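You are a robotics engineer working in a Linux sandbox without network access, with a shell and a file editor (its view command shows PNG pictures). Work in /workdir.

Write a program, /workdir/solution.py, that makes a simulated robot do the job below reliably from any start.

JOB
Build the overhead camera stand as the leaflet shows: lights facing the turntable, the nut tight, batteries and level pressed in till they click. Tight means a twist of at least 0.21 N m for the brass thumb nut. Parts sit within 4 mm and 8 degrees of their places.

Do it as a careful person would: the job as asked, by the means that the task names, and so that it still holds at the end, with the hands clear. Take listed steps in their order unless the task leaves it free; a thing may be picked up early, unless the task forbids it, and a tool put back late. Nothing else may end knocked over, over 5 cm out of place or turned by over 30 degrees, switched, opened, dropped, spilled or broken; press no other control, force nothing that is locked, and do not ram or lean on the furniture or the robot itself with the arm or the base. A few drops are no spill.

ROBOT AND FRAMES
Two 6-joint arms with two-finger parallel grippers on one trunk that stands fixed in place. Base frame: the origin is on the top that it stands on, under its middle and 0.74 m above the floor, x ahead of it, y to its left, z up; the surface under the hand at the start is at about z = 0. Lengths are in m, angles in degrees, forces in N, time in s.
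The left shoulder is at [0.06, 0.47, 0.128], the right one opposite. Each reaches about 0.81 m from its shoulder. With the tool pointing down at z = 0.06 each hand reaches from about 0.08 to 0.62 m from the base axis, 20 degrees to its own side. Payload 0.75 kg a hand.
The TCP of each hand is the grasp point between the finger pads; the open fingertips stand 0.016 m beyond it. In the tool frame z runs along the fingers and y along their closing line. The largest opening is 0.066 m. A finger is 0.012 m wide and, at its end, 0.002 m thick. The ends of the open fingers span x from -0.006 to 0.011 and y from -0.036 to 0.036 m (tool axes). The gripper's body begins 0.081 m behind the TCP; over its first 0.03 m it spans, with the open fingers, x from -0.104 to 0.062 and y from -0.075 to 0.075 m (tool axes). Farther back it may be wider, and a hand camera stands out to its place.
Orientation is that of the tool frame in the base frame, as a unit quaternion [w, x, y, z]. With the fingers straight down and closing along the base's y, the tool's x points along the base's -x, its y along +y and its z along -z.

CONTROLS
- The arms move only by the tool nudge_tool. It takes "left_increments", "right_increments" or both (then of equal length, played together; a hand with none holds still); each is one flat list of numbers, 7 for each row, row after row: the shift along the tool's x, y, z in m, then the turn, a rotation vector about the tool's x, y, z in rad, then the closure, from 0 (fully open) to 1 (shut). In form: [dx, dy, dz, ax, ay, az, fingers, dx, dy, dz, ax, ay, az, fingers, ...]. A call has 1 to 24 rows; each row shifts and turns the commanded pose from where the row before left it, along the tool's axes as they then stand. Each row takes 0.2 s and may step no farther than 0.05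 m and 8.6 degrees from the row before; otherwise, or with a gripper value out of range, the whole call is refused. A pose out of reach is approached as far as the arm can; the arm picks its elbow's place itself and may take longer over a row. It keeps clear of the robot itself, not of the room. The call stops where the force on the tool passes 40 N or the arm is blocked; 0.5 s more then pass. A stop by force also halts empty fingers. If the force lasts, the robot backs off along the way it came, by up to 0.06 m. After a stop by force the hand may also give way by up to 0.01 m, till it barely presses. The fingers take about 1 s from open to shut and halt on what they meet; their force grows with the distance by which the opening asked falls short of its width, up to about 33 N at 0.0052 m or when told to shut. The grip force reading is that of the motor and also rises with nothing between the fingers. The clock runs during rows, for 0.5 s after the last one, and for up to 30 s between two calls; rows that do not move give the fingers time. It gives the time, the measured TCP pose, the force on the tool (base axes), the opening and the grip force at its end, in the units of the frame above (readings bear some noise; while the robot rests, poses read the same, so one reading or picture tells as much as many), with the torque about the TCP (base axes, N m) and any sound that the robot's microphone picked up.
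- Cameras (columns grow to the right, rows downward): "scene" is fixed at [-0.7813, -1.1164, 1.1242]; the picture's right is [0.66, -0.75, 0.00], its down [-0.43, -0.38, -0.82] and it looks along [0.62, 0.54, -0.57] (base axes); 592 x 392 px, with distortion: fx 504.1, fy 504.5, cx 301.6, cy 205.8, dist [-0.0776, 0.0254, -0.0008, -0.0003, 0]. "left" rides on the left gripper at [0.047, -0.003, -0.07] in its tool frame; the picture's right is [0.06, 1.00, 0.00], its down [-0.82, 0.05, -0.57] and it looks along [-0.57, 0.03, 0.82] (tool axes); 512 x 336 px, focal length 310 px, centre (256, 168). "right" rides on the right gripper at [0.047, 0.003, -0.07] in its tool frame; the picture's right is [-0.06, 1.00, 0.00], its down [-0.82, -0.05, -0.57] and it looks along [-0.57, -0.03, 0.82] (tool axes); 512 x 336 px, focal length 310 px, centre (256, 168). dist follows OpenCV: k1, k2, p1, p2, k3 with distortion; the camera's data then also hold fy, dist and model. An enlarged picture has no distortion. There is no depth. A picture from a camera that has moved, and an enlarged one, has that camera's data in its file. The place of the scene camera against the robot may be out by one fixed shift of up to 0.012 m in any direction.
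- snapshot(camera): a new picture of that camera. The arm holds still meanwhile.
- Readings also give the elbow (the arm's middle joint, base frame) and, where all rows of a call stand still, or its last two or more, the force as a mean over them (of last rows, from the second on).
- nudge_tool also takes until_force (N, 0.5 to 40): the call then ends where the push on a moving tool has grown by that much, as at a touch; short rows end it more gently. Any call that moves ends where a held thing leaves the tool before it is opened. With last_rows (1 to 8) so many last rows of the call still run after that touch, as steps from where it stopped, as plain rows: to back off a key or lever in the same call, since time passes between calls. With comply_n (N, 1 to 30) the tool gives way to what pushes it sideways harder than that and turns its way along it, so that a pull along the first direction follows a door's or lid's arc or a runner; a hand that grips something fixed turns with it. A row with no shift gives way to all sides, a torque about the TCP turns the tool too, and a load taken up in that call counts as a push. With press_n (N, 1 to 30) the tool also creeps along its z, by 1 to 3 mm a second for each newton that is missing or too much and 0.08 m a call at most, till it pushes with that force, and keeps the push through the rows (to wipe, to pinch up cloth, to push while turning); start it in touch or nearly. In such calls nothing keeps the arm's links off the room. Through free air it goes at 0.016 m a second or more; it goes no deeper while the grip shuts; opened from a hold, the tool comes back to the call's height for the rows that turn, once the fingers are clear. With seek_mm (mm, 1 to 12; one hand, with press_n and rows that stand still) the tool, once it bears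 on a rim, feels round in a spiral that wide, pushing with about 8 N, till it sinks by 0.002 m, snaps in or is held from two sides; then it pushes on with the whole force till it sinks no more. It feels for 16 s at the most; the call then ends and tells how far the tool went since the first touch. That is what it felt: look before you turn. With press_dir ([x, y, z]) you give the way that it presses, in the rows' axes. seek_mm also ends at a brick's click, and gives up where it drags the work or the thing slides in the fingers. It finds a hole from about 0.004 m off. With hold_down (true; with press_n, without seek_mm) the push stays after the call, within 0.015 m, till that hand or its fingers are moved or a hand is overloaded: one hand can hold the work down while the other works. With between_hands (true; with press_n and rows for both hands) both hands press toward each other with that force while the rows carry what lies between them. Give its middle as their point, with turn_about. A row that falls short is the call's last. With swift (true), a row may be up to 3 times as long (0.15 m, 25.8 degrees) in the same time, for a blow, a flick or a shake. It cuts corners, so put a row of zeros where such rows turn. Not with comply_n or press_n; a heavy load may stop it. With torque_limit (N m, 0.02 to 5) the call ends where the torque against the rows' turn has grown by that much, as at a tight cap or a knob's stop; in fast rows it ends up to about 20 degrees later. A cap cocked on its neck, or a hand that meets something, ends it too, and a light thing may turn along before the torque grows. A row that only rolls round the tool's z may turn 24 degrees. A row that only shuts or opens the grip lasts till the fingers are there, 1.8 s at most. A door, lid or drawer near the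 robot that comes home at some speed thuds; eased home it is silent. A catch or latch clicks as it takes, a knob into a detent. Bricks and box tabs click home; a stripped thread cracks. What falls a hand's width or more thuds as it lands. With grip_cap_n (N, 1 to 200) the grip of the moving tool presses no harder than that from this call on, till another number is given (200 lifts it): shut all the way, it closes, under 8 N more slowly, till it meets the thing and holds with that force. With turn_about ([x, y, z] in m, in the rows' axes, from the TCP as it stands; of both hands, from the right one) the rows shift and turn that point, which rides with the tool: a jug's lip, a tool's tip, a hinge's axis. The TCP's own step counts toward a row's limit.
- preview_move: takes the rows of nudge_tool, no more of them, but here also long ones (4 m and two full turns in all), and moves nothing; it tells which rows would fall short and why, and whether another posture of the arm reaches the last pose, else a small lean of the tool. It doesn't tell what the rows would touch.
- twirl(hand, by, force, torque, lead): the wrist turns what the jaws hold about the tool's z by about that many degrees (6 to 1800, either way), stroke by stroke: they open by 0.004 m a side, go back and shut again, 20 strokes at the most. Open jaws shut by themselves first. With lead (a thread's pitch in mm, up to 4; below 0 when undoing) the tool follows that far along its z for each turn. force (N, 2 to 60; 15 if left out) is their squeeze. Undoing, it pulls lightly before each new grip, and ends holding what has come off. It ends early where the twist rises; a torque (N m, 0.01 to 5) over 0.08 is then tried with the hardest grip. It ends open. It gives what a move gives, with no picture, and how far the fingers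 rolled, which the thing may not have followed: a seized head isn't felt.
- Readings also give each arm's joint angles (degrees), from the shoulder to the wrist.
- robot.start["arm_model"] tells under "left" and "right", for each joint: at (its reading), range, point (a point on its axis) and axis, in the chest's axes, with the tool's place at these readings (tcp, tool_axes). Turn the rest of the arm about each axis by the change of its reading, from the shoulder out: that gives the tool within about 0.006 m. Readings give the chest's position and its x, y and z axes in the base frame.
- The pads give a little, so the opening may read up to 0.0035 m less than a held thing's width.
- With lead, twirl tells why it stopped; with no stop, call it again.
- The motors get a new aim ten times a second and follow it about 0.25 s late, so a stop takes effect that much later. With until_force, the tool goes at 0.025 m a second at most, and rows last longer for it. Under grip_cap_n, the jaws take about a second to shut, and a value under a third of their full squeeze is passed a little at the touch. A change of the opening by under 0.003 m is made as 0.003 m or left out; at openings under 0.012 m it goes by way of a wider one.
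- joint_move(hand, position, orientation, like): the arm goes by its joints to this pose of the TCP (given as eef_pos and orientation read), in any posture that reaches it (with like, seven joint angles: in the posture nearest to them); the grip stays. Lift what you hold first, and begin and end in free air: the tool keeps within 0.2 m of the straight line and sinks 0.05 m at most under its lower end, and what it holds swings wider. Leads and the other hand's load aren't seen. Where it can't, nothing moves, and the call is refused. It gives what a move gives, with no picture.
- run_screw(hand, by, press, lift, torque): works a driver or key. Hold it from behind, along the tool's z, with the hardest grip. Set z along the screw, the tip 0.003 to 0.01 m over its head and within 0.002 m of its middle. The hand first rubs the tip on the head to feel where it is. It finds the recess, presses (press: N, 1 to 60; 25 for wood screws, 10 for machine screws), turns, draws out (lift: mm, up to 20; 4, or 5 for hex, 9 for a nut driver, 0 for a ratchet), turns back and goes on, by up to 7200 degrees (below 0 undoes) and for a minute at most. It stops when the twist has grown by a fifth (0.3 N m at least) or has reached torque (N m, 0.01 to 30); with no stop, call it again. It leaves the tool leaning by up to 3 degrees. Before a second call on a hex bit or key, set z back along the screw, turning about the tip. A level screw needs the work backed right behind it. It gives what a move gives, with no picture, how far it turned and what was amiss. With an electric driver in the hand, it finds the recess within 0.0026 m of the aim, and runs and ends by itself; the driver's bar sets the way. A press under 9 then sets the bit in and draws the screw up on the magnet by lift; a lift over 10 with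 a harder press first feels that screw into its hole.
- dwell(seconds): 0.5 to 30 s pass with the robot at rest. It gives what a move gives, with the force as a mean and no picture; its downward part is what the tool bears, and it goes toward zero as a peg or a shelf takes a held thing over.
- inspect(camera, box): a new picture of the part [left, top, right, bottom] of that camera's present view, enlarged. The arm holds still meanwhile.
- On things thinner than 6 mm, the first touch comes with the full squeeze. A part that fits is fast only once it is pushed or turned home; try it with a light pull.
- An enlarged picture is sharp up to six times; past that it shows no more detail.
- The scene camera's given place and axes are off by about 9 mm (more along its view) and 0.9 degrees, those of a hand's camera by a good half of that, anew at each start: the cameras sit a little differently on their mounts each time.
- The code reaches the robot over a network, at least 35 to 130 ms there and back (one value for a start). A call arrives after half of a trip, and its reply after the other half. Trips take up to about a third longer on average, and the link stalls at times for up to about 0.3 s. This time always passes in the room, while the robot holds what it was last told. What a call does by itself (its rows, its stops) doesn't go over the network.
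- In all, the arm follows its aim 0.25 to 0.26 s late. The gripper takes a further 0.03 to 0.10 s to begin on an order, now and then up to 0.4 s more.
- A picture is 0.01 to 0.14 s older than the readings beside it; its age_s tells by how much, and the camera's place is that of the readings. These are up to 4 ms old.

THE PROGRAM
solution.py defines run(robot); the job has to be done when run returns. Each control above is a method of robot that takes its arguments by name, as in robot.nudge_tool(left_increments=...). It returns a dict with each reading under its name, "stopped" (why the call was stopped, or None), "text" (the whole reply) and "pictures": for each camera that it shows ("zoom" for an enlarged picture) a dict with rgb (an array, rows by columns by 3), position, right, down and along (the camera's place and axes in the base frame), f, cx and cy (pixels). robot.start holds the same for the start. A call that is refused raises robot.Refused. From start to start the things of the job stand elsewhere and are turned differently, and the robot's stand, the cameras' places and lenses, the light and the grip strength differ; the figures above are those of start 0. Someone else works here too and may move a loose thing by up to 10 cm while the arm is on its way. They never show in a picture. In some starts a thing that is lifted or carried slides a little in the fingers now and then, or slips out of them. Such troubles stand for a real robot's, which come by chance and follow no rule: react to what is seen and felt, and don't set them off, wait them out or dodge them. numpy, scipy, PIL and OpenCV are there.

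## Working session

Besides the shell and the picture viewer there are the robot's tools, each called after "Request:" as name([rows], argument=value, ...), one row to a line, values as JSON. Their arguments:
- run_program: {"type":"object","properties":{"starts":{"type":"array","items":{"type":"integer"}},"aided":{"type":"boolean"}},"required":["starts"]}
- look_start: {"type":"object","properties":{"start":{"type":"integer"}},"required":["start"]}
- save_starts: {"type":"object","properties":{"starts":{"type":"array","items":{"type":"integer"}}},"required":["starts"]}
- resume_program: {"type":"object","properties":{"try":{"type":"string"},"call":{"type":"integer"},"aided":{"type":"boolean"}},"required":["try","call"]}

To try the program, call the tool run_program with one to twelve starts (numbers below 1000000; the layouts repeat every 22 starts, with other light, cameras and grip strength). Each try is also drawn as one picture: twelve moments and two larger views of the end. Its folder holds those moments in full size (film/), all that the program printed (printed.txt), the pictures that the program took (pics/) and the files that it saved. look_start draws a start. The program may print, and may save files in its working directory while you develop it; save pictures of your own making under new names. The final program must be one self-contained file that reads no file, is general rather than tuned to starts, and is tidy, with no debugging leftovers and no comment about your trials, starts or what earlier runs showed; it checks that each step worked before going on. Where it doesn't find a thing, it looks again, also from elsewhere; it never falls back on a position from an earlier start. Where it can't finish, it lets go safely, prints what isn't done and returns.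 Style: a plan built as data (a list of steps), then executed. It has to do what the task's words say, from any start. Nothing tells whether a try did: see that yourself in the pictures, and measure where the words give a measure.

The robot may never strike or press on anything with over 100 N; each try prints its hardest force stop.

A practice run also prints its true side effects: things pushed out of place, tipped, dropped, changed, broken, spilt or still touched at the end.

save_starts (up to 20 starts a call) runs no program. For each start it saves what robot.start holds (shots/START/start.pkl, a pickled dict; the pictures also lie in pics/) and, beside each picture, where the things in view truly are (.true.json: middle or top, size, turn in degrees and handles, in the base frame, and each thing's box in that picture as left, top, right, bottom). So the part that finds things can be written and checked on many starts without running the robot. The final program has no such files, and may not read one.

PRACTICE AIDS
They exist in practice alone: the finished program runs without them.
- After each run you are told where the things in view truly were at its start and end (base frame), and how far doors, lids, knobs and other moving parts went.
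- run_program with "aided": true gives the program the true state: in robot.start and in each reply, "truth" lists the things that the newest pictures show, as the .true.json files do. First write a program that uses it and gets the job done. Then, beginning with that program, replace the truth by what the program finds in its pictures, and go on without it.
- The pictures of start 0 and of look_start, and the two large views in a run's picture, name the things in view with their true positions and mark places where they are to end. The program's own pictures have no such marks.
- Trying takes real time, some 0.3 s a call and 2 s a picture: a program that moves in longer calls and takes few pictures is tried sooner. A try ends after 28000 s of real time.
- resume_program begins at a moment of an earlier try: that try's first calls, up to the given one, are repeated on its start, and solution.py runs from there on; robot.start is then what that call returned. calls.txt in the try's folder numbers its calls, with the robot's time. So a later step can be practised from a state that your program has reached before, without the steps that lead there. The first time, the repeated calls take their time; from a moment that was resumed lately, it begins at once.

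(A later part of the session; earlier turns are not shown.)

```bash
cd /workdir; cat src/head.txt src/a_geometry.py src/c_shapes.py src/d_parts.py
```

```text
"""Builds the overhead camera stand. Lengths are in mm, angles in degrees."""
from collections import Counter, namedtuple
from copy import copy
from functools import cached_property
from itertools import islice, product

import cv2
import numpy as np
from scipy.optimize import least_squares
from scipy.sparse.csgraph import dijkstra
from scipy.spatial import cKDTree
from scipy.spatial.transform import Rotation

# ---------------------------------------------------------------- rigid motions (mm, degrees)

DEG = np.pi / 180
UP = np.array([0.0, 0.0, 1.0])


def unit(v):
    return v / np.maximum(np.linalg.norm(v, axis=-1, keepdims=True), 1e-12)


def grid(*axes):
    """All combinations of the given values, one to a row."""
    return np.stack(np.meshgrid(*axes, indexing="ij"), -1).reshape(-1, len(axes)).astype(float)


def shift(x=0.0, y=0.0, z=0.0):
    pose = np.zeros(np.broadcast(x, y, z).shape + (4, 4)) + np.eye(4)
    pose[..., 0, 3], pose[..., 1, 3], pose[..., 2, 3] = x, y, z
    return pose


def turn(axis, degrees):
    """A turn about the axis 'x', 'y' or 'z'."""
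    j, k = {"x": (1, 2), "y": (2, 0), "z": (0, 1)}[axis]
    angle = np.asarray(degrees) * DEG
    pose = np.zeros(angle.shape + (4, 4)) + np.eye(4)
    pose[..., j, j] = pose[..., k, k] = np.cos(angle)
    pose[..., k, j], pose[..., j, k] = np.sin(angle), -np.sin(angle)
    return pose


def motion(step):
    """The pose for a shift step[:3] and a rotation vector step[3:]."""
    step = np.asarray(step, float)
    pose = shift(*step.T[:3])
    pose[..., :3, :3] = Rotation.from_rotvec(step[..., 3:], degrees=True).as_matrix()
    return pose


def step_of(pose):
    """The inverse of motion()."""
    return np.concatenate([pose[..., :3, 3], Rotation.from_matrix(pose[..., :3, :3]).as_rotvec(degrees=True)], -1)


def inverse(pose):
    back = np.zeros_like(pose) + np.eye(4)
    back[..., :3, :3] = np.swapaxes(pose[..., :3, :3], -1, -2)
    back[..., :3, 3:] = -back[..., :3, :3] @ pose[..., :3, 3:]
    return back


def carry(pose, points):
    offset = pose[..., None, :3, 3] if np.ndim(points) > 1 else pose[..., :3, 3]
    return points @ np.swapaxes(pose[..., :3, :3], -1, -2) + offset


def gap_between(a, b):
    """Distance and angle between poses."""
    cos = (np.sum(a[..., :3, :3] * b[..., :3, :3], (-2, -1)) - 1) / 2
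    return np.linalg.norm((a - b)[..., :3, 3], axis=-1), np.arccos(np.clip(cos, -1, 1)) / DEG


def heading(pose):
    return np.arctan2(pose[..., 1, 0], pose[..., 0, 0]) / DEG


def lean(pose):
    return np.arccos(np.clip(pose[..., 2, 2], -1, 1)) / DEG


def adjoint(pose):
    """Maps a small step in a frame's own axes to the same step in the outer frame."""
    rot, (x, y, z) = pose[:3, :3], pose[:3, 3]
    out = np.zeros((6, 6))
    out[:3, :3] = out[3:, 3:] = rot
    out[:3, 3:] = np.array([[0, -z, y], [z, 0, -x], [-y, x, 0]]) @ rot * DEG
    return out
# ---------------------------------------------------------------- solids and their edges

Edges = namedtuple("Edges", "point along face_a face_b fillet line length")


def join_edges(parts):
    lines = np.cumsum([0] + [e.line.max(initial=-1) + 1 for e in parts])
    parts = [e._replace(line=e.line + first) for e, first in zip(parts, lines)]
    return Edges(*(np.concatenate(field) for field in zip(*parts)))


def pick_edges(edges, keep):
    return Edges(*(field[keep] for field in edges))


def straight_edge(start, end, face_a, face_b, fillet, spacing):
    length = np.linalg.norm(end - start)
    count = int(np.clip(round(length / spacing + 0.013), 3, 120))
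    share = (np.arange(count)[:, None] + 0.5) / count
    ones = np.ones((count, 1))
    return Edges(start + share * (end - start), ones * unit(end - start), ones * face_a, ones * face_b,
                 np.full(count, float(fillet)), np.zeros(count, int), np.full(count, length / count))


class Solid:
    """A convex prism between two outlines, or an upright cylinder, less its holes."""

    def __init__(self, low, high, radius=0.0, holes=(), fillet=0.0):
        self.low, self.high = np.array(low, float), np.array(high, float)
        self.radius, self.holes, self.fillet = radius, holes, fillet
        if radius:
            self.normals = np.array([[0, 0, -1.0], [0, 0, 1.0]])
            self.offsets = np.array([-self.low[2], self.high[2]])
            return
        low, high = self.low, self.high
        ahead = np.roll(low, -1, 0) + np.roll(high, -1, 0) - low - high
        normals = np.vstack([np.cross(ahead, high - low), np.cross(low[1] - low[0], low[2] - low[1]),
                             np.cross(high[1] - high[0], high[2] - high[1])])
        anchors = np.vstack([low, low[:1], high[:1]])
        outward = np.sign(np.sum(normals * (anchors - (low + high).mean(0) / 2), 1))
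        self.normals = unit(normals) * outward[:, None]
        self.offsets = np.sum(self.normals * anchors, 1)

    def outside(self, points):
        """Roughly how far points lie outside, holes not counted; below zero inside."""
        depth = (points @ self.normals.T - self.offsets).max(-1)
        if self.radius:
            depth = np.maximum(depth, np.linalg.norm(points[..., :2] - self.low[:2], axis=-1) - self.radius)
        return depth

    def distance(self, points):
        depth = self.outside(points)
        for hole in self.holes:
            depth = np.maximum(depth, -hole.outside(points))
        return depth

    def span(self, starts, rays):
        """Where rays enter and leave, in ray lengths."""
        rate = rays @ self.normals.T
        rate[np.abs(rate) < 1e-9] = 1e-9
        cross = (self.offsets - starts @ self.normals.T) / rate
        enter, leave = np.where(rate < 0, cross, -9).max(1), np.where(rate > 0, cross, 9).min(1)
        if self.radius:
            off, flat = starts[:, :2] - self.low[:2], rays[:, :2]
            a, b = np.sum(flat * flat, 1) + 1e-9, np.sum(off * flat, 1)
            square = b * b - a * (np.sum(off * off, 1) - self.radius ** 2)
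            root = np.sqrt(np.maximum(square, 0))
            enter = np.maximum(enter, np.where(square > 0, (-b - root) / a, 9))
            leave = np.minimum(leave, (-b + root) / a)
        return enter, leave

    def meets(self, starts, rays):
        """The share of each ray after which it meets the solid; 1 where it doesn't."""
        enter, leave = self.span(starts, rays)
        enter, leave = np.maximum(enter, 0), np.minimum(leave, 1)
        for hole in self.holes:
            first, last = hole.span(starts, rays)
            enter = np.where(first < enter + 2e-4, np.maximum(enter, last), enter)
        return np.where(leave > enter + 2e-4, enter, 1)

    def edges(self, spacing):
        if self.radius:
            count = 8 * max(3, round(2 * np.pi * self.radius / spacing / 8))
            angle = 2 * np.pi * (np.arange(count) + 0.5) / count
            out = np.c_[np.cos(angle), np.sin(angle), np.zeros(count)]
            return [Edges(end + self.radius * out, np.cross([0, 0, 1], out), out, np.tile(cap, (count, 1)),
                          np.full(count, float(self.fillet)), np.arange(count) * 8 // count,
                          np.full(count, 2 * np.pi * self.radius / count))
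                    for end, cap in zip((self.low, self.high), self.normals)]
        found, sides = [], len(self.low)
        for i in range(sides):
            j = (i + 1) % sides
            for start, end, other in ((self.low[i], self.low[j], sides), (self.high[i], self.high[j], sides + 1),
                                      (self.low[j], self.high[j], j)):
                found.append(straight_edge(start, end, self.normals[i], self.normals[other], self.fillet, spacing))
        return found

    def hole_edges(self, spacing):
        """The rims and inner corners of the holes."""
        found = []
        for hole in self.holes:
            low, high = hole.low.copy(), hole.high.copy()
            low[..., 2] = np.maximum(low[..., 2], self.low[..., 2].min())
            high[..., 2] = np.minimum(high[..., 2], self.high[..., 2].max())
            found += Solid(low, high, hole.radius).edges(spacing)
        return found

    def flanks(self, eye, spacing):
        """A cylinder's two outline edges as seen from eye."""
        off = np.r_[eye[:2] - self.low[:2], 0]
        away = np.linalg.norm(off)
        if away < 1.05 * self.radius:
            return []
        cos = self.radius / away
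        outs = [cos * off / away + side * np.sqrt(1 - cos ** 2) * np.cross([0, 0, 1], off / away) for side in (-1, 1)]
        return [straight_edge(self.low + self.radius * out, self.high + self.radius * out, out, out, 0, spacing)
                for out in outs]


def prism(outline, z, at=(0, 0), yaw=0, **more):
    place = shift(*at) @ turn("z", yaw)
    return Solid(*(carry(place, np.c_[outline, np.full(len(outline), level)]) for level in z), **more)


def box(wide, deep, z, **more):
    return prism(np.array([[-1, -1], [1, -1], [1, 1], [-1, 1]]) * [wide / 2, deep / 2], z, **more)


def taper(low, high, **more):
    """A solid between two level rectangles, each given as (x from, x to, y from, y to, z)."""
    return Solid(*([[x0, y0, z], [x1, y0, z], [x1, y1, z], [x0, y1, z]] for x0, x1, y0, y1, z in (low, high)), **more)


def cylinder(diameter, z, at=(0, 0), **more):
    return Solid([*at, z[0]], [*at, z[1]], diameter / 2, **more)


def pocket(block, wide, deep, z, lead_in=0.0, **place):
    """Solids for block(z, holes) with an open-topped pocket whose mouth is chamfered by lead_in."""
    low, floor, top = z
    hole = box(wide, deep, (floor, top + 9), **place)
    if not lead_in:
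        return [block((low, top), [hole])]
    throat = box(wide, deep, (top - lead_in, top), **place)
    mouth = box(wide + 2 * lead_in, deep + 2 * lead_in, (top - lead_in, top), **place)
    return [block((low, top - lead_in), [hole]), block((top - lead_in, top), [Solid(throat.low, mouth.high)])]


def socket(wide, deep, wall, z, lead_in=0.0, **place):
    """A pocket with walls round it, from z[0] up to z[-1]."""
    def block(span, holes):
        return box(wide + 2 * wall, deep + 2 * wall, span, holes=holes, **place)
    return pocket(block, wide, deep, (z[0], z[-2], z[-1]), lead_in, **place)


def mark(solid):
    """The outline of a solid's top, as a line drawn on a flat face."""
    edges = join_edges(solid.edges(1.0)[1::3])
    return edges._replace(face_a=edges.face_b)


class Shape:
    """A union of solids, with the points of its true edges."""

    def __init__(self, *solids, spacing=1.0, marks=()):
        self.solids, self.spacing = solids, spacing
        self.candidates = join_edges([e for s in solids for e in s.edges(spacing) + s.hole_edges(spacing)])
        self.edges = self.true_edges(self.candidates)
        if marks:
            self.edges = join_edges([self.edges, *marks])
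        self.low, self.high = self.candidates.point.min(0), self.candidates.point.max(0)
        self.middle, self.reach = (self.low + self.high) / 2, np.linalg.norm(self.high - self.low) / 2
        self.corners = grid(*zip(self.low, self.high))

    def box_distance(self, points):
        x, y, z = np.moveaxis(np.maximum(self.low - points, points - self.high), -1, 0)
        most = np.maximum(np.maximum(x, y), z)
        return np.where(most < 0, most, np.sqrt(np.maximum(x, 0) ** 2 + np.maximum(y, 0) ** 2 + np.maximum(z, 0) ** 2))

    def distance(self, points):
        return np.min([s.distance(points) for s in self.solids], 0)

    def true_edges(self, edges):
        """Keeps the points where the union has a corner, and gives them that corner's outward faces."""
        angle = np.arange(24) * 15 * DEG
        first, second = edges.face_a, np.cross(edges.along, edges.face_a)

        def around(by):
            return first * np.cos(by)[..., None] + second * np.sin(by)[..., None]

        filled = np.array([self.distance(edges.point + 0.15 * around(a + 7.5 * DEG)) < 0 for a in angle]).T
        begins, ends = filled & ~np.roll(filled, 1, 1), ~filled & np.roll(filled, 1, 1)
        edges = edges._replace(face_a=around(angle[begins.argmax(1)] - 90 * DEG),
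                               face_b=around(angle[ends.argmax(1)] + 90 * DEG),
                               fillet=np.where(filled.sum(1) < 8, edges.fillet, 0))
        keep = (begins.sum(1) == 1) & (np.abs(filled.sum(1) - 12) > 1)
        keep[cKDTree(edges.point).query_pairs(0.02, output_type="ndarray")[:, 1]] = False
        return pick_edges(edges, keep)

    def facing(self, eye):
        """The edges that face eye, moved to where their rounding makes them appear, and which are outlines."""
        edges = join_edges([self.edges] + [e for s in self.solids if s.radius for e in s.flanks(eye, self.spacing)])
        ray = unit(eye - edges.point)
        sees_a, sees_b = np.sum(ray * edges.face_a, 1) > -1e-6, np.sum(ray * edges.face_b, 1) > -1e-6
        outline = (sees_a != sees_b) | (np.sum(edges.face_a * edges.face_b, 1) > 0.999)
        out = edges.face_a + edges.face_b
        across = unit(np.cross(ray, edges.along))
        across *= np.sign(np.sum(across * out, 1))[:, None]
        surface = np.where(outline[:, None], across, unit(out))
        shown = edges.point + edges.fillet[:, None] * (surface - out)
        return edges, shown, outline, sees_a | sees_b

    def meets(self, starts, rays):
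        met = np.ones(len(starts))
        share = np.clip(np.sum((self.middle - starts) * rays, 1) / np.sum(rays * rays, 1), 0, 1)
        near = np.linalg.norm(starts + share[:, None] * rays - self.middle, axis=1) < self.reach
        if near.any():
            met[near] = np.min([s.meets(starts[near], rays[near]) for s in self.solids], 0)
        return met

    def blocks(self, starts, rays):
        return self.meets(starts, rays) < 1

    @cached_property
    def patches(self):
        """Points spread over the surface, and for each the area that it stands for, as an outward vector."""
        size, points, areas = self.high - self.low, [], []
        counts = np.ceil(size / np.sqrt(size @ np.roll(size, 1) / 70))
        for axis in np.vstack([np.eye(3), -np.eye(3)]):
            cells = np.where(axis, 1, counts)
            starts = self.low + size * ((grid(*map(np.arange, cells)) + 0.5) / cells + axis)
            met = self.meets(starts, np.tile(-2 * axis * size, (len(starts), 1)))
            points += list((starts - 2 * met[:, None] * axis * size)[met < 1])
            areas += [axis * np.prod(np.where(axis, 1, size / cells))] * np.sum(met < 1)
        return np.array(points), np.array(areas)


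class Cloud:
    """Points that stand for a moving body; it reaches pad beyond them."""

    def __init__(self, points, pad):
        self.points, self.pad = points, pad
        self.middle = (points.min(0) + points.max(0)) / 2
        self.reach = np.linalg.norm(points - self.middle, axis=1).max() + pad


def skin(solid, spacing, pad):
    """A cloud over the faces of a four-sided solid."""
    corners = np.array([solid.low, solid.high])[:, [0, 1, 3, 2]].reshape(2, 2, 2, 3)
    lengths = [np.linalg.norm(np.diff(corners, axis=k), axis=-1).max() for k in range(3)]
    share = grid(*(np.linspace(0, 1, int(length / spacing) + 2) for length in lengths))
    share = share[np.any(share % 1 == 0, 1)]
    return Cloud(np.einsum("in,jn,kn,ijkc->nc", *([1 - s, s] for s in share.T), corners), pad)


def room_between(movers, obstacles, room):
    """Lowers room to the clearances between (cloud, poses) and (shape, pose or poses); below zero they collide."""
    middles = np.stack([carry(poses, cloud.middle) for cloud, poses in movers], 1)
    reaches = np.array([cloud.reach for cloud, _ in movers])
    for shape, pose in obstacles:
        back = inverse(pose)
        beyond = shape.box_distance(carry(back, middles)) - reaches
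        for k in np.flatnonzero(np.any(beyond < room[:, None], 0)):
            (cloud, poses), near = movers[k], (beyond[:, k] < room) & (room > -5)
            if near.any():
                points = carry((back[near] if back.ndim > 2 else back) @ poses[near], cloud.points)
                gaps = shape.box_distance(points)
                close = gaps < room[near, None] + cloud.pad
                if close.any():
                    gaps[close] = np.maximum(gaps[close], shape.distance(points[close]))
                    room[near] = np.minimum(room[near], gaps.min(1) - cloud.pad)
    return room
# ---------------------------------------------------------------- the robot's links

PAD, TIP = np.array([[3.6, 0.0, 11.0], [3.6, 0.0, 15.6]])
WIDEST = 66.0
FINGER_CUTS = [(-20, 20, 6, 24, -81), (-29, 29, 6, 24, -54), (-17.8, 17.9, 4.4, 21.2, -30),
               (-7.6, 12.1, 1.6, 9.3, -2), (-1.2, 8.5, -0.1, 1.9, 15.6)]


def finger(side):
    cuts = [(x0, x1, side * y0, side * y1, z) for x0, x1, y0, y1, z in FINGER_CUTS]
    return Shape(*map(taper, cuts, cuts[1:]))


FINGERS = {side: finger(side) for side in (-1, 1)}
HAND = Shape(box(44, 150, (-105, -78)), box(56, 56, (-165, -105)), box(84, 48, (-140, -86), at=(-66, 0)),
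             box(42, 30, (-105, -68), at=(42, 0)), box(60, 80, (-225, -165)), spacing=8)
LOWER_ARM = Shape(box(40, 40, (40, 170)), box(60, 80, (170, 325)), box(70, 90, (-40, 40)), spacing=8)
TOP_ARM = Shape(box(30, 30, (70, 270)), box(50, 80, (-40, 70)), box(100, 90, (270, 330), at=(35, 0)), spacing=8)
FOOT = Shape(cylinder(120, (0, 75)), cylinder(205, (0, 14)), box(110, 110, (0, 70), at=(-140, 0)), spacing=8)
MAST = Shape(cylinder(105, (0, 105)), taper((-20, 30, -22, 22, 90), (-180, -130, -22, 22, 560)),
             box(130, 130, (540, 760), at=(-120, 0)), spacing=8)
FINGER_CLOUDS = {side: list(map(skin, shape.solids, (14, 11, 7, 4), (5, 3, 1, 0))) for side, shape in FINGERS.items()}
HAND_CLOUDS = [skin(solid, 16, 7) for solid in HAND.solids]
LOWER_ARM_CLOUDS = [skin(solid, 24, 12) for solid in LOWER_ARM.solids]
TOP_ARM_CLOUDS = [skin(solid, 24, 12) for solid in TOP_ARM.solids[::2]]

# ---------------------------------------------------------------- the parts, each upright as it is built in

# A paint is a mean and a spread of brightness, warmth and greenness, as logarithms relative to the table's colour.
BEIGE = (-0.02, 0.0, 0.004), (0.24, 0.02, 0.012)
SLATE = (-0.38, -0.22, -0.033), (0.22, 0.022, 0.012)
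BLACK = (-1.25, -0.15, -0.033), (0.3, 0.055, 0.02)
WHITE = (-0.05, -0.095, -0.017), (0.35, 0.025, 0.012)
STEEL = (-0.35, -0.1, -0.012), (0.4, 0.08, 0.018)
WOOD = (-0.48, 0.38, 0.02), (0.22, 0.08, 0.022)
SKY = (-0.45, -0.48, 0.0), (0.33, 0.08, 0.02)
ORANGE = (-0.65, 0.86, -0.06), (0.35, 0.18, 0.04)
TEAL = (-0.5, -0.68, 0.24), (0.3, 0.14, 0.055)
BLUE = (-0.65, -0.8, -0.06), (0.3, 0.15, 0.025)
BRASS = (-0.4, 0.82, 0.27), (0.5, 0.24, 0.06)
SCREEN = (-0.6, -0.39, -0.03), (0.25, 0.055, 0.015)
BRASS_GLARE = (0.35, 0.35, 0.2), (0.2, 0.18, 0.06)
LIME = (-0.2, 0.46, 0.45), (0.28, 0.15, 0.11)
LIME_GLARE = (0.2, 0.06, 0.15), (0.15, 0.1, 0.06)

ACROSS = {"x": turn("z", 90), "y": np.eye(4), "z": turn("x", 90)}


def grips(across, width, pads, cost=0.0, tilts=range(-180, 180, 15), short=0.0):
    """(tool pose, width, cost) for jaws that close along an axis at each of the pad points, or short of them."""
    return [(shift(*pad) @ ACROSS[across] @ DOWN @ turn("y", tilt) @ turn("z", flip) @ shift(*-PAD - short * UP),
             width, cost + 0.4 * rank) for rank, pad in enumerate(pads) for tilt in tilts for flip in (0, 180)]


class Kind:
    """A kind of thing. It looks the same after each of its twins; it may be set down in each of its rests."""

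    def __init__(self, name, paints, shape, folds=1, holds=(), rests=(np.eye(4),), either_end=False):
        self.name, self.paints, self.shape, self.tumbles = name, paints, shape, bool(holds)
        self.twins = turn("z", np.arange(folds) * 360 / folds)
        if either_end:
            self.twins = np.concatenate([self.twins, self.twins @ shift(z=shape.high[2]) @ turn("y", 180)])
        self.rests = [self.resting(rest) for rest in rests]
        points = shape.edges.point
        self.cloud = Cloud(points[np.unique(np.round(points / 8), axis=0, return_index=True)[1]], 3)
        self.grips, self.widths, self.grip_costs = map(np.array, zip(*holds)) if holds else [None] * 3

    def resting(self, rotation):
        """The pose in which it stands on the table's origin, so turned."""
        x, y, _ = carry(rotation, self.shape.middle)
        return shift(-x, -y, -carry(rotation, self.shape.edges.point)[:, 2].min()) @ rotation


def sheet_of(name, paint, wide, high):
    pads = [(x * (wide / 2 - 9), 0, high - drop) for drop, across in ((8, (0, 1, -1)), (30, (1, -1))) for x in across]
    by_edges = [grip for slant in range(-30, 31, 15) for grip in grips(
        "x", wide, [(0, 0, share * high) for share in (0.5, 0.65, 0.35)], 3, [90 + slant], 4 + 0.09 * abs(slant))]
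    return Kind(name, [paint], Shape(box(wide, 4, (0, high), fillet=0.4)), 2,
                grips("y", 4, pads, tilts=range(-120, 121, 15)) + by_edges, rests=(), either_end=True)


LYING = turn("x", 90)
PIN, PLATE_TOP = (0, -27.5), 11
BASE = Kind("stand base", [SLATE, BLACK], Shape(
    box(299.4, 204.4, (3, 11), fillet=0.3), cylinder(10, (11, 17), at=PIN),
    *socket(20.65, 20.65, 2.95, (11, 61), 1.5, at=(0, 77.5)),
    *(solid for side in (-1, 1) for solid in socket(12.75, 12.75, 2.85, (11, 36), 1.5, at=(side * 125, -27.5))
      + socket(61.9, 5.1, 2.95, (11, 25), 1.5, at=(side * 72, 52.5), yaw=-side * 35)),
    spacing=1.5, marks=[mark(cylinder(6, (17, 19), at=PIN))]), rests=())
TURNTABLE = Kind("turntable", [WHITE], Shape(
    cylinder(110, (10, 28), holes=[cylinder(103.6, (13, 40))], fillet=0.3), cylinder(30, (0, 10)), spacing=1.5),
    24, grips("y", 3.2, [(0, 53.4, 20)], tilts=range(-30, 31, 15)) + grips("y", 30, [(0, 0, 2.5)], 1, (150, 165, 180)))
WHITE_CARD = sheet_of("white bounce card", WHITE, 60, 85)
BLACK_CARD = sheet_of("black bounce card", BLACK, 60, 85)
DIFFUSER = sheet_of("daylight diffuser", SKY, 48, 64)
POST = Kind("light post", [STEEL], Shape(box(12, 12, (0, 80), fillet=0.7)), 4,
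            grips("y", 12, [(0, 0, z) for z in (62, 42, 22)], short=2.5), rests=[LYING], either_end=True)
LIGHT = Kind("panel light", [ORANGE], Shape(
    box(56, 26, (0, 50), fillet=0.6), *socket(31.3, 15.05, 2.9, (0, 12, 36), 1.5, at=(0, -23.5)),
    box(56.4, 8.4, (0, 5.2), at=(0, 17.2)),
    *(solid for side in (-1, 1) for solid in (box(2.4, 3.8, (5.2, 40), at=(side * 27, 16.9)),
                                              box(7.9, 2.6, (5.2, 40), at=(side * 24.25, 20.1))))),
    1, grips("x", 56, [(0, -1, 28)]) + grips("z", 50, [(0, 0, 25)], 1))
BATTERY = Kind("light battery", [TEAL], Shape(box(30, 14, (0, 56), fillet=1)), 2,
               grips("x", 30, [(0, 0, 43)], short=2.5) + grips("y", 14, [(0, 0, 43)], 2),
               rests=[np.eye(4), LYING], either_end=True)
COLUMN = Kind("camera column", [STEEL], Shape(
    box(20, 20, (0, 161.5), fillet=0.8), box(14.2, 14.2, (161.5, 172.6), fillet=0.5),
    cylinder(7.8, (172.6, 187), fillet=0.8)), 4, grips("y", 20, [(0, 0, z) for z in (142, 110, 80)]), rests=[LYING])
BRACKET = Kind("camera arm", [BLUE], Shape(
    box(30, 96, (0, 12), at=(0, 32), holes=[box(14.75, 14.75, (-1, 30))]),
    cylinder(25, (12, 17), at=(0, 50), holes=[cylinder(18.95, (0, 30), at=(0, 50))]),
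    *(box(64, 50, z, at=(0, 105), holes=[cylinder(bore, (-1, 30), at=(0, 105))])
      for z, bore in (((0, 10.5), 31.6), ((10.5, 12), 35.2))),
    *socket(57.6, 39.5, 2.85, (12, 18), 1.5, at=(0, 105))), 1, grips("x", 30, [(0, 64, 6), (0, 32, 6)], short=2))
NUT_FLATS = 27
NUT = Kind("brass thumb nut", [BRASS, BRASS_GLARE], Shape(
    prism(14 * turn("z", np.arange(15, 360, 30))[:, :2, 0], (4, 16), holes=[cylinder(8.5, (-1, 20))]),
    cylinder(16, (0, 4)), spacing=0.7), 12, grips("y", NUT_FLATS, [(0, 0, 10.5)]), rests=[np.eye(4), LYING])
CAMERA = Kind("small camera", [BLACK, SCREEN], Shape(
    box(56, 38, (22, 50), fillet=2), cylinder(28.7, (0, 22)),
    marks=[mark(cylinder(12.6, (49, 50))), mark(box(44.9, 29.3, (49, 50)))]), 2,
    grips("y", 38, [(0, 0, 38)]) + grips("x", 56, [(0, 0, 38)], 0.6), rests=[np.eye(4), LYING, turn("y", 90)])
LEVEL = Kind("bubble level", [LIME, LIME_GLARE], Shape(
    cylinder(18, (0, 16), fillet=1), spacing=0.7, marks=[mark(cylinder(ring, (15, 16))) for ring in (8.15, 4.04)]),
    12, grips("y", 18, [(0, 0, 11.5)]), rests=[np.eye(4), LYING])
BLOCK = Kind("post block", [WOOD], Shape(box(160, 60, (0, 30), holes=[
    box(hole, hole, (6, 40), at=(x, 0)) for x, hole in ((-55, 16.8), (0, 24.9), (55, 16.8))]), spacing=1.5), 2)
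RACK = Kind("card rack", [WOOD], Shape(box(80, 170, (0, 26), holes=[
    box(wide, 8, (6, 40), at=(0, y)) for y, wide in ((-66, 52.5), (-22, 52.5), (22, 63.8), (66, 63.8))]), spacing=1.5))
LEAFLET = Kind("leaflet", [WHITE], Shape(taper((-210, 210, 0, 3, 0), (-210, 210, 135, 138, 265)),
                                         box(420, 180, (0, 2), at=(0, 93)), spacing=4))
```

```bash
cd /workdir; cat src/e_vision.py src/h_find.py
```

```text
# ---------------------------------------------------------------- pictures and model fitting

DIRECTIONS = 12


def told_camera(data):
    """A camera's pose as the robot gives it."""
    pose = shift(*np.array(data["position"]) * 1000)
    pose[:3, :3] = Rotation.from_matrix(np.c_[data["right"], data["down"], data["along"]]).as_matrix()
    return pose


class Picture:
    """An undistorted picture, taken by an arm from the frame eye; bodies are the robot's links as they stood."""

    def __init__(self, data, arm, eye, bodies=()):
        self.rgb, self.arm, self.eye, self.bodies = np.asarray(data["rgb"]), arm, eye, bodies
        self.f, self.centre = data["f"], np.array([data["cx"], data["cy"]]) - 0.5
        self.size = np.array(self.rgb.shape[1::-1])

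    @cached_property
    def smooth(self):
        return cv2.GaussianBlur(16 * np.sqrt(self.rgb.astype(np.float32) + 12), (0, 0), 0.7)

    def project(self, points):
        return self.centre + self.f * points[..., :2] / np.maximum(points[..., 2:], 1)

    def rays(self, pixels):
        return np.concatenate([(pixels - self.centre) / self.f, np.ones(pixels.shape[:-1] + (1,))], -1)

    def shows(self, pixels, margin=0):
        return np.all((pixels >= margin) & (pixels <= self.size - 1 - margin), -1)

    def colours(self, pixels):
        """The smoothed colours at pixels of shape (rows, columns, 2)."""
        return cv2.remap(self.smooth, pixels.astype(np.float32), None, cv2.INTER_CUBIC, borderMode=cv2.BORDER_REPLICATE)

    @cached_property
    def distances(self):
        """For each direction of an edge's normal, every pixel's distance from the nearest such edge."""
        soft = cv2.GaussianBlur(self.smooth, (0, 0), 0.9)
        dx, dy = cv2.Scharr(soft, -1, 1, 0), cv2.Scharr(soft, -1, 0, 1)
        xx, xy, yy = (dx * dx).mean(2), (dx * dy).mean(2), (dy * dy).mean(2)
        angle, steep = 0.5 * np.arctan2(2 * xy, xx - yy), np.sqrt(xx + yy)
        noise = max(np.percentile(steep, 35), 5)
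        thin = cv2.Canny((steep * np.cos(angle)).astype(np.int16), (steep * np.sin(angle)).astype(np.int16),
                         2.5 * noise, 4.5 * noise, L2gradient=True) > 0
        off = [np.abs((angle * DIRECTIONS / np.pi - k + DIRECTIONS / 2) % DIRECTIONS - DIRECTIONS / 2)
               for k in range(DIRECTIONS)]
        return np.array([cv2.distanceTransform((~(thin & (o < 1.3))).astype(np.uint8), cv2.DIST_L2, 3) for o in off],
                        np.float16)


def spread(doubt, pivot=np.eye(4)):
    """The covariance of a pose that is unsure by three shifts and three turns in the frame pivot."""
    root = adjoint(pivot) * np.maximum(doubt, 1e-3)
    return root @ root.T


class Frame:
    """A pose on a parent frame. With a doubt (a covariance in its own axes), pictures may correct it."""

    def __init__(self, pose, doubt=None, parent=None):
        self.anchor(pose, doubt, parent)

    def anchor(self, pose, doubt=None, parent=None):
        self.pose = self.expected = pose
        self.doubt = self.cov = doubt
        self.parent = parent

    def outer(self):
        return self.parent.world() if self.parent else np.eye(4)

    def world(self):
        return self.outer() @ self.pose

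    def lineage(self):
        return [self] + (self.parent.lineage() if self.parent else [])


Trace = namedtuple("Trace", "point pixel normal length weight line outline index")


class Sighting:
    """A shape at a frame, as one picture shows it. One that isn't fitted only hides others."""

    def __init__(self, picture, shape, frame, fitted=True):
        self.picture, self.shape, self.frame, self.fitted = picture, shape, frame, fitted
        self.trace, self.support, self.seen = None, 0.0, 0.0

    def pose(self):
        return inverse(self.picture.eye.world()) @ self.frame.world()

    def sense(self, frame):
        """1 where the shape moves with frame, -1 where the camera does, 0 where both or neither do."""
        return (frame in self.frame.lineage()) - (frame in self.picture.eye.lineage())

    def find_trace(self, others=()):
        """Works out which of the shape's edge points show in the picture."""
        pose, picture = self.pose(), self.picture
        eye = inverse(pose)[:3, 3]
        edges, shown, outline, faces = self.shape.facing(eye)
        ahead = carry(pose, shown)
        index = np.flatnonzero(faces & (ahead[:, 2] > 15) & picture.shows(picture.project(ahead), 3))
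        starts = edges.point[index] + 0.12 * (edges.face_a + edges.face_b)[index]
        hidden = self.shape.blocks(starts, eye - starts)
        for other in others:
            if other is not self and other.picture is picture:
                back = inverse(other.pose())
                starts_there = carry(back @ pose, starts + 0.3 * unit(eye - starts))
                hidden |= other.shape.blocks(starts_there, back[:3, 3] - starts_there)
        index = index[~hidden]
        pixel = picture.project(ahead[index])
        run = 10 * (picture.project(carry(pose, shown[index] + 0.1 * edges.along[index])) - pixel)
        normal = unit(run)[:, ::-1] * [1, -1]
        weight = length = np.linalg.norm(run, axis=1) * edges.length[index]
        line, outline = edges.line[index], outline[index]
        if len(index) > 1:
            a, b = cKDTree(pixel).query_pairs(np.clip(np.median(weight), 3.0, 8.0), output_type="ndarray").T
            crowded = ((line[a] != line[b]) & (np.abs(np.sum(normal[a] * normal[b], 1)) > 0.95)
                       & (np.abs(np.sum((pixel[a] - pixel[b]) * normal[a], 1)) < 2.6)
                       & (np.linalg.norm(shown[index[a]] - shown[index[b]], axis=1) > 1.2 * self.shape.spacing))
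            close = np.zeros(len(index), bool)
            close[a[crowded]] = close[b[crowded]] = True
            weight = weight * np.where(close, np.where(outline, 0.5, 0.2), 1)
        weight = weight * np.where(outline, 1, 0.4)
        self.trace = Trace(shown[index], pixel, normal, length, weight, line, outline, index)
        return self.trace

    def match(self, radius):
        """For each traced point, how far along its normal the picture's edge lies, and how clear that edge is."""
        trace = self.trace
        pixel = self.picture.project(carry(self.pose(), trace.point))
        reach = int(radius * 2) + 4
        across = np.arange(-reach, reach + 1) / 2
        centres = pixel[:, None] + across[:, None] * trace.normal[:, None]
        side = (trace.normal[:, ::-1] * [1, -1] * np.clip(trace.length, 0.5, 6)[:, None] / 3)[:, None]
        profile = sum(self.picture.colours(centres + k * side) for k in (-1, 0, 1)) / 3
        slope = profile[:, 2:] - profile[:, :-2]
        total, count = slope.copy(), np.ones(len(slope))
        for k in range(1, int(np.clip(5 / np.median(trace.length), 1, 4)) + 1):
            joined = (trace.line[k:] == trace.line[:-k]) & (trace.index[k:] - trace.index[:-k] == k)
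            total[k:] += slope[:-k] * joined[:, None, None]
            total[:-k] += slope[k:] * joined[:, None, None]
            count[k:] += joined
            count[:-k] += joined
        steep = np.sqrt(np.mean(total ** 2, 2)) / count[:, None]
        before, here, after = steep[:, :-2], steep[:, 1:-1], steep[:, 2:]
        offset = across[2:-2] + 0.25 * (before - after) / np.minimum(before - 2 * here + after, -1e-6)
        clear = np.where((here >= before) & (here > after), here ** 2 / (here ** 2 + 1.2 ** 2), 0)
        best = np.argmax(clear * np.sqrt(here) * np.exp(-2 * (across[2:-2] / radius) ** 2), 1)
        rows = np.arange(len(best))
        return np.clip(offset[rows, best], -radius - 1, radius + 1), clear[rows, best]

    def slopes(self, frame):
        """How each traced point moves along its normal with a frame's six coordinates."""
        ahead, normal = carry(self.pose(), self.trace.point), self.trace.normal
        push = np.c_[normal, -np.sum(normal * ahead[:, :2], 1) / ahead[:, 2]] * self.picture.f / ahead[:, 2:]
        camera = inverse(frame.world()) @ self.picture.eye.world()
        push = push @ camera[:3, :3].T
        return self.sense(frame) * np.c_[push, np.cross(carry(camera, ahead), push) * DEG]

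    def weights(self, offset, clear, tolerance):
        """Inverse variances of the matches; the points of one edge count for little more than one."""
        trace = self.trace
        weight = trace.weight * clear * np.where(trace.outline, 1, 1.5 / tolerance) / (1 + (offset / tolerance) ** 2) ** 2
        length = np.bincount(trace.line, trace.length)[trace.line]
        spread = np.hypot(0.25, 0.08 * self.picture.f / carry(self.pose(), trace.point)[:, 2])
        return weight / (20 + length / 2) / spread ** 2

    def likeness(self, frame, poses, blur):
        """For poses of a frame, the length of traced edge that lies on like edges of the picture."""
        trace, picture = self.trace, self.picture
        moves = frame.outer() @ poses @ inverse(frame.world())
        poses = inverse(picture.eye.world()) @ (moves if self.sense(frame) > 0 else inverse(moves)) @ self.frame.world()
        some = slice(None, None, max(1, len(trace.point) // 160))
        pixel = picture.project(carry(poses, trace.point[some]))
        way = np.round(np.arctan2(trace.normal[some, 1], trace.normal[some, 0]) * DIRECTIONS / np.pi).astype(int)
        column, row = np.clip(np.round(pixel), 0, picture.size - 1).astype(int).transpose(2, 0, 1)
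        near = 1 / (1 + (picture.distances[way % DIRECTIONS, row, column].astype(float) / blur) ** 2)
        return np.where(picture.shows(pixel), near, 0.2) @ trace.weight[some] * some.step


def search(frame, sightings, tries=400):
    """Moves one frame, within its doubt, to where the pictures' edges agree best with the shapes."""
    rng = np.random.default_rng(0)
    mine = [s for s in sightings if s.fitted and s.sense(frame) and len(s.find_trace(sightings).point) > 3]
    if not mine:
        return
    root = np.linalg.cholesky(frame.doubt)
    sway = max(np.sqrt(np.average(np.sum((s.slopes(frame) @ root) ** 2, 1), weights=s.trace.weight)) for s in mine)
    length = sum(s.trace.weight.sum() for s in mine)
    home = np.linalg.solve(root, step_of(inverse(frame.expected) @ frame.pose))
    guesses, width = np.vstack([home, 1.3 * rng.standard_normal((3 * tries, 6))]), 0.6
    while True:
        blur, poses = max(1.2, 0.5 * width * sway), frame.expected @ motion(guesses @ root.T)
        score = sum(s.likeness(frame, poses, blur) for s in mine) - 0.003 * length * np.sum(guesses ** 2, 1)
        order = np.argsort(-score)
        if width * sway < 1.0:
            frame.pose = poses[order[0]]
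            return
        elite, width = guesses[order[:tries // 14]], 0.6 * width
        parents = elite[rng.integers(len(elite), size=(3, tries))]
        mixed = parents[0] + rng.uniform(0, 0.7, (tries, 1)) * (parents[1] - parents[2])
        guesses = np.vstack([elite, mixed + 0.6 * width * rng.standard_normal((tries, 6))])


def doubted_frames(sightings):
    return list(dict.fromkeys(frame for s in sightings if s.fitted
                              for frame in s.frame.lineage() + s.picture.eye.lineage() if frame.doubt is not None))


def refine(sightings, radii=(5, 4, 3, 2.5, 2, 2)):
    """Adjusts all doubted frames together so that the shapes' edges lie on the pictures' edges."""
    fitted, frames = [s for s in sightings if s.fitted], doubted_frames(sightings)
    place = {frame: slice(6 * i, 6 * i + 6) for i, frame in enumerate(frames)}
    for round_, radius in enumerate(radii):
        normal, pull = np.zeros((6 * len(place),) * 2), np.zeros(6 * len(place))
        for frame, at in place.items():
            normal[at, at] = np.linalg.inv(frame.doubt)
            pull[at] = normal[at, at] @ step_of(inverse(frame.pose) @ frame.expected)
        for s in fitted:
            if round_ in (0, len(radii) // 2):
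                s.find_trace(sightings)
            s.seen, s.support = s.trace.weight.sum(), 0.0
            if len(s.trace.point) < 4:
                continue
            offset, clear = s.match(radius)
            s.support = np.average(clear / (1 + (offset / 1.2) ** 4), weights=s.trace.weight)
            weight, slope = s.weights(offset, clear, 0.6 * radius), np.zeros((len(offset), len(pull)))
            for frame in filter(s.sense, place):
                slope[:, place[frame]] = s.slopes(frame)
            normal += slope.T @ (slope * weight[:, None])
            pull += slope.T @ (weight * offset)
        cov = np.linalg.inv(normal)
        for frame, at in place.items():
            frame.pose, frame.cov = frame.pose @ motion((cov @ pull)[at]), cov[at, at]


def fit(sightings, orders):
    """Searches frames in each of the orders, refines each outcome and keeps the one that the pictures bear out best."""
    frames, outcomes = doubted_frames(sightings), []
    start = [frame.pose for frame in frames]
    for order in orders:
        for frame, pose in zip(frames, start):
            frame.pose = pose
        for frame, some in order:
            search(frame, some)
        refine(sightings, (5, 4, 3, 2.5, 2, 2) if order else (10, 8, 6, 5, 4, 3, 2.5, 2))
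        steps = [step_of(inverse(frame.expected) @ frame.pose) for frame in frames]
        surprise = sum(step @ np.linalg.solve(frame.doubt, step) for frame, step in zip(frames, steps))
        score = sum((s.support - 0.3) * s.seen for s in sightings) - 3 * surprise
        outcomes.append((score, [frame.pose for frame in frames]))
    for frame, pose in zip(frames, max(outcomes, key=lambda outcome: outcome[0])[1]):
        frame.pose = pose
    refine(sightings, (2, 2))


def support_of(frame, sightings):
    """The share of a frame's traced edge that the pictures bear out, and that edge's length in pixels."""
    mine = [s for s in sightings if s.frame is frame and s.fitted]
    seen = sum(s.seen for s in mine)
    return sum(s.support * s.seen for s in mine) / max(seen, 1), seen
# ---------------------------------------------------------------- finding things by their colours and outlines

FACES_DOWN = np.array([np.eye(4), *turn("x", [90, 180, 270]), *turn("y", [90, 270])])


def likelihood(tones, paints):
    return sum(np.exp(-0.5 * np.sum(((tones - mean) / width) ** 2, -1)) / (15.7 * np.prod(width)) for mean, width in paints)


class Evidence:
    """What the colours of a picture, at half its size, say for a thing and against the scene as far as it is known."""

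    def __init__(self, cell, picture, without=()):
        self.picture, self.eye = picture, picture.eye.world()
        small = np.log(cv2.resize(picture.rgb.astype(np.float32), None, fx=0.5, fy=0.5, interpolation=cv2.INTER_AREA) + 10)
        self.tones = (small @ [[1 / 3, 1, -0.5], [1 / 3, 0, 1], [1 / 3, -1, -0.5]] - picture.arm.table_tone).astype(np.float32)
        self.depth, self.known = np.full((2, *small.shape[:2]), [[[FAR]], [[1e9]]], np.float32)
        self.add(*cell.fixtures[0], [BEIGE])
        for shape, pose in cell.fixtures[1:] + list(cell.feet.values()):
            self.add(shape, pose)
        for shape, frame in picture.bodies:
            self.add(shape, frame.world())
        for thing in cell.things:
            if thing not in without:
                self.explain(thing)

    def add(self, shape, pose, paints=None):
        """Puts a shape into the known scene. Without paints, it may show any colour."""
        camera, (rows, columns) = inverse(pose) @ self.eye, self.depth.shape
        corners = carry(inverse(camera), shape.corners)
        if corners[:, 2].max() < 0:
            return
        ends = self.picture.project(corners) / 2 if corners[:, 2].min() > 1 else np.array([[0, 0], [columns, rows]])
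        (left, top), (right, bottom) = np.clip([ends.min(0), ends.max(0) + 1], 0, [columns, rows]).astype(int)
        pixels = grid(range(top, bottom), range(left, right))
        rays = FAR * self.picture.rays(2 * pixels[:, ::-1] + 0.5) @ camera[:3, :3].T
        depth = FAR * shape.meets(np.broadcast_to(camera[:3, 3], rays.shape), rays)
        nearer = depth < self.depth[top:bottom, left:right].ravel()
        at = tuple(pixels[nearer].astype(int).T)
        self.depth[at], self.known[at] = depth[nearer], likelihood(self.tones[at], paints) if paints else 1e9

    def explain(self, thing):
        self.add(thing.shape, thing.world(), None if thing.kind is LEAFLET else thing.kind.paints)

    def odds(self, paints):
        """For each pixel, from 1 where only the paints account for it to -1 where only the known scene does."""
        own = likelihood(self.tones, paints)
        return np.where(self.known < 1e9, (own - self.known) / (own + self.known + 0.3), 0).astype(np.float32)

    def lookup(self, ahead):
        """For points in the camera's frame: their pixels, and whether they are in sight."""
        pixels = self.picture.project(ahead)
        column, row = np.moveaxis((np.clip(pixels, 0, self.picture.size - 2) / 2 + 0.25).astype(int), -1, 0)
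        return (row, column), self.picture.shows(pixels) & (ahead[..., 2] > 10) & (ahead[..., 2] < self.depth[row, column] + 6)

    def at(self, points):
        return self.lookup(carry(inverse(self.eye), points))


def table_points(cell, pitch, height):
    """A grid of points that high over the table and the things on it."""
    x0, x1, y0, y1 = cell.table
    points = np.stack(np.meshgrid(np.arange(x0, x1, pitch), np.arange(y0, y1, pitch), 300.0, indexing="ij"), -1)[:, :, 0]
    starts, fall = points.reshape(-1, 3), np.ones(points.size // 3)
    for thing in cell.things:
        back = inverse(thing.world())
        fall = np.minimum(fall, thing.shape.meets(carry(back, starts), np.broadcast_to(-300 * back[:3, 2], starts.shape)))
    return points + (height - 300 * fall.reshape(*points.shape[:2], 1)) * UP


def spots(cell, kind, evidence, height):
    """The places on the table where a kind's colours show most, unaccounted for."""
    points, heat, count = table_points(cell, 5, height), 0, 1
    for each in evidence:
        pixels, shown = each.at(points)
        heat, count = heat + shown * np.maximum(each.odds(kind.paints)[pixels], -0.1), count + shown
    heat = cv2.GaussianBlur(heat / np.sqrt(count), (0, 0), np.median(kind.shape.high - kind.shape.low) / 15)
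    while heat.max() > 0.08:
        spot = points[np.unravel_index(np.argmax(heat), heat.shape)]
        yield spot
        heat[np.linalg.norm(points - spot, axis=-1) < kind.shape.reach + 20] = 0


class Silhouette:
    """Rates poses of a thing and all that it carries by the evidence that they cover."""

    def __init__(self, family, evidence):
        self.layers = []
        for each in evidence:
            for thing in family:
                local, (points, areas) = inverse(family[0].world()) @ thing.world(), thing.shape.patches
                odds = cv2.GaussianBlur(each.odds(thing.kind.paints), (0, 0), 1)
                self.layers.append((each, odds, carry(local, points), areas @ local[:3, :3].T))

    def rate(self, poses):
        """For each pose, the area in its favour less the area against it, and all the area in sight."""
        score = total = 0
        for each, odds, points, areas in self.layers:
            seen_from = inverse(each.eye) @ poses
            pixels, shown = each.lookup(carry(seen_from, points))
            facing = shown * np.maximum(unit(inverse(seen_from)[:, :3, 3] - points.mean(0)) @ areas.T, 0)
            score, total = score + np.sum(facing * odds[pixels], 1), total + facing.sum(1)
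        return score, total

    def climb(self, poses, middle, doubt, brood=36):
        """Improves each pose by ever smaller random steps about its middle, and drops the hopeless ones."""
        def stepped(poses, steps):
            centres = shift(*carry(poses, middle).T)
            return centres @ motion(steps) @ inverse(centres) @ poses

        rng = np.random.default_rng(0)
        for round_ in range(15):
            steps = 0.8 ** round_ * np.array(doubt) * rng.standard_normal((len(poses), brood, 6))
            scores = self.rate(stepped(np.repeat(poses, brood, 0), steps.reshape(-1, 6)))[0].reshape(-1, brood)
            poses = stepped(poses, np.take_along_axis(steps, np.argsort(-scores, 1)[:, :4, None], 1).mean(1))
            poses = poses[scores.max(1) >= scores.max() - (1 - round_ / 18) * abs(scores.max())]
        return poses[np.argsort(-self.rate(poses)[0])]


def angle_between(poses, other):
    return gap_between(poses, other)[1]


def lean_between(poses, other):
    return np.arccos(np.clip(poses[:, 2, :3] @ other[2, :3], -1, 1)) / DEG


def distinct(kind, poses, angle):
    """Leaves out the poses that are, by the given measure of angle, much the same as an earlier one."""
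    kept = []
    for pose in poses:
        if all(angle(pose @ kind.twins, other).min() > 20 for other in kept):
            kept.append(pose)
    return kept


def come_to_rest(cell, kind, pose):
    """A measured pose and its doubt, corrected by knowing that a thing lies flat where it very nearly does."""
    up = pose[2, :3]
    if len(kind.twins) >= 12 and abs(up[2]) < 0.9:
        pose = pose @ turn("z", -np.arctan2(up[0], up[1]) / DEG)
    upmost = max(np.vstack([pose.T[:3, :3], -pose.T[:3, :3]]), key=lambda axis: axis[2])
    middle = shift(*carry(pose, kind.shape.middle))
    level = middle @ motion(np.r_[0, 0, 0, np.cross(upmost, UP) / DEG]) @ inverse(middle) @ pose
    lowest = carry(level, kind.shape.edges.point)[:, 2].min()
    for floor in (0, cell.base.pose[2, 3] + PLATE_TOP):
        if upmost[2] > np.cos(4 * DEG) and abs(lowest - floor) < 4:
            return shift(z=floor - lowest) @ level, LOOSE
    return pose, (2.5, 2.5, 1.5, 2, 2, 2)


def locate(cell, thing, evidence, spot, rests, tumbled=False):
    """Fits a thing near a spot, from each of the rests; a tumbled one may lie anyhow. Tells whether it is there."""
    family, shape = cell.family(thing), thing.shape
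    around = spot + 0.7 * shape.reach * turn("z", np.arange(0, 360, 30))[:, :3, 0]
    evidence = sorted(evidence, key=lambda each: -each.at(around)[1].sum() - 6 * each.at(spot)[1])[:4]
    poses = shift(*spot[:2]) @ np.array([turn("z", yaw) @ rest for rest in rests for yaw in range(0, 360, 90 if tumbled else 45)])
    wide = 0.4 * shape.reach + 4
    silhouette = Silhouette(family, evidence)
    if tumbled and spot[2] > 18:
        poses = np.concatenate([poses, shift(z=spot[2] - 12) @ poses])
    poses = silhouette.climb(poses, shape.middle, (wide, wide, wide / 2, 15, 15, 25) if tumbled else (wide, wide, 0, 0, 0, 16))
    score, total = silhouette.rate(poses)
    if score[0] < 0.25 * total[0] + 40:
        return False
    wanted = family + [each for each in cell.near(spot, 100 + shape.reach) if each not in family]
    sightings = cell.sightings([each.picture for each in evidence], wanted)
    frames, outcomes = doubted_frames(sightings), []
    before = [frame.pose for frame in frames]
    for pose in distinct(thing.kind, poses[score > 0.8 * score[0]], angle_between)[:6]:
        for frame, was in zip(frames, before):
            frame.pose = was
        size = 1.5 + shape.reach / 40
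        thing.lie_at(pose, (size, size, 2, 5, 5, 5) if tumbled else (size, size, 0.3, 0.3, 0.3, 4))
        search(thing, sightings, 250)
        refine(sightings, (4, 3, 2.5, 2))
        support, seen = np.transpose([support_of(each, sightings) for each in family])
        outcomes.append(((support - 0.55) @ seen, [frame.pose for frame in frames], thing.pose))
    merit, poses, pose = max(outcomes, key=lambda outcome: outcome[0])
    for frame, now in zip(frames, poses if merit > 0 else before):
        frame.pose = now
    thing.lie_at(*(come_to_rest(cell, thing.kind, pose) if tumbled else (pose, LOOSE)))
    if tumbled or lean(pose) > 45:
        thing.twins = thing.kind.twins
    return merit > 0


def locate_upright(cell, thing, evidence, rest):
    """Looks through the evidence for a thing that stands on the table so turned. Tells whether it was found."""
    return any(locate(cell, thing, evidence, spot, [thing.kind.resting(rest)])
               for spot in islice(spots(cell, thing.kind, evidence, min(thing.shape.middle[2], 15)), 4))


def least_seen(cell, evidence, centre, width):
    """A cluster of places, about width from centre or less, that the pictures have shown least."""
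    points = table_points(cell, 25, 12)
    hope = 1 / (1 + (np.linalg.norm((points - centre)[..., :2], axis=-1) / width) ** 4)
    for each in evidence:
        hope *= np.where(each.at(points)[1], 0.1, 1)
    middle = points[np.unravel_index(np.argmax(cv2.GaussianBlur(hope, (0, 0), 3)), hope.shape)]
    hope *= np.linalg.norm(points - middle, axis=-1) < 150
    return points.reshape(-1, 3)[np.argsort(-hope.ravel())[:30]]


def find(cell, thing, centre, width, evidence=()):
    """Searches the table for a thing, outward from centre, and measures from close by how it lies."""
    kind, family, evidence, tried = thing.kind, cell.family(thing), list(evidence), []
    tumbled, size = kind.tumbles, kind.shape.reach
    rests = distinct(kind, [kind.resting(rest) for rest in FACES_DOWN], lean_between) if tumbled else [np.eye(4)]
    for _ in range(20):
        thing.lie_at(shift(z=-FAR))
        fresh = (spot for spot in islice(spots(cell, kind, evidence, 12), 6)
                 if all(np.linalg.norm(spot - other) > size + 10 for other in tried))
        spot, pictures = next(fresh, None) if len(evidence) > 1 else None, []
        if spot is None:
            points = least_seen(cell, evidence, centre, width)
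            pictures += filter(None, [cell.observe(cell.free_arms(), points, (), 700, heights=(50, 75), distances=(330, 430))])
            centre = centre if pictures else (centre + cell.base.middle()) / 2
        else:
            tried.append(spot)
            points = spot + grid((-12, 12), (-12, 12), (4, 16))
            for _ in range(3):
                pictures += filter(None, [cell.observe(cell.free_arms(), points, pictures, 3.5 * size + 110,
                                                       heights=(35, 50, 65), distances=(200 + size, 290 + size))])
        close = [Evidence(cell, picture, family) for picture in pictures]
        if spot is not None and close and locate(cell, thing, close, spot, rests, tumbled):
            return
        evidence += close
    raise Failure(f"the {thing.name} is nowhere to be seen")
```

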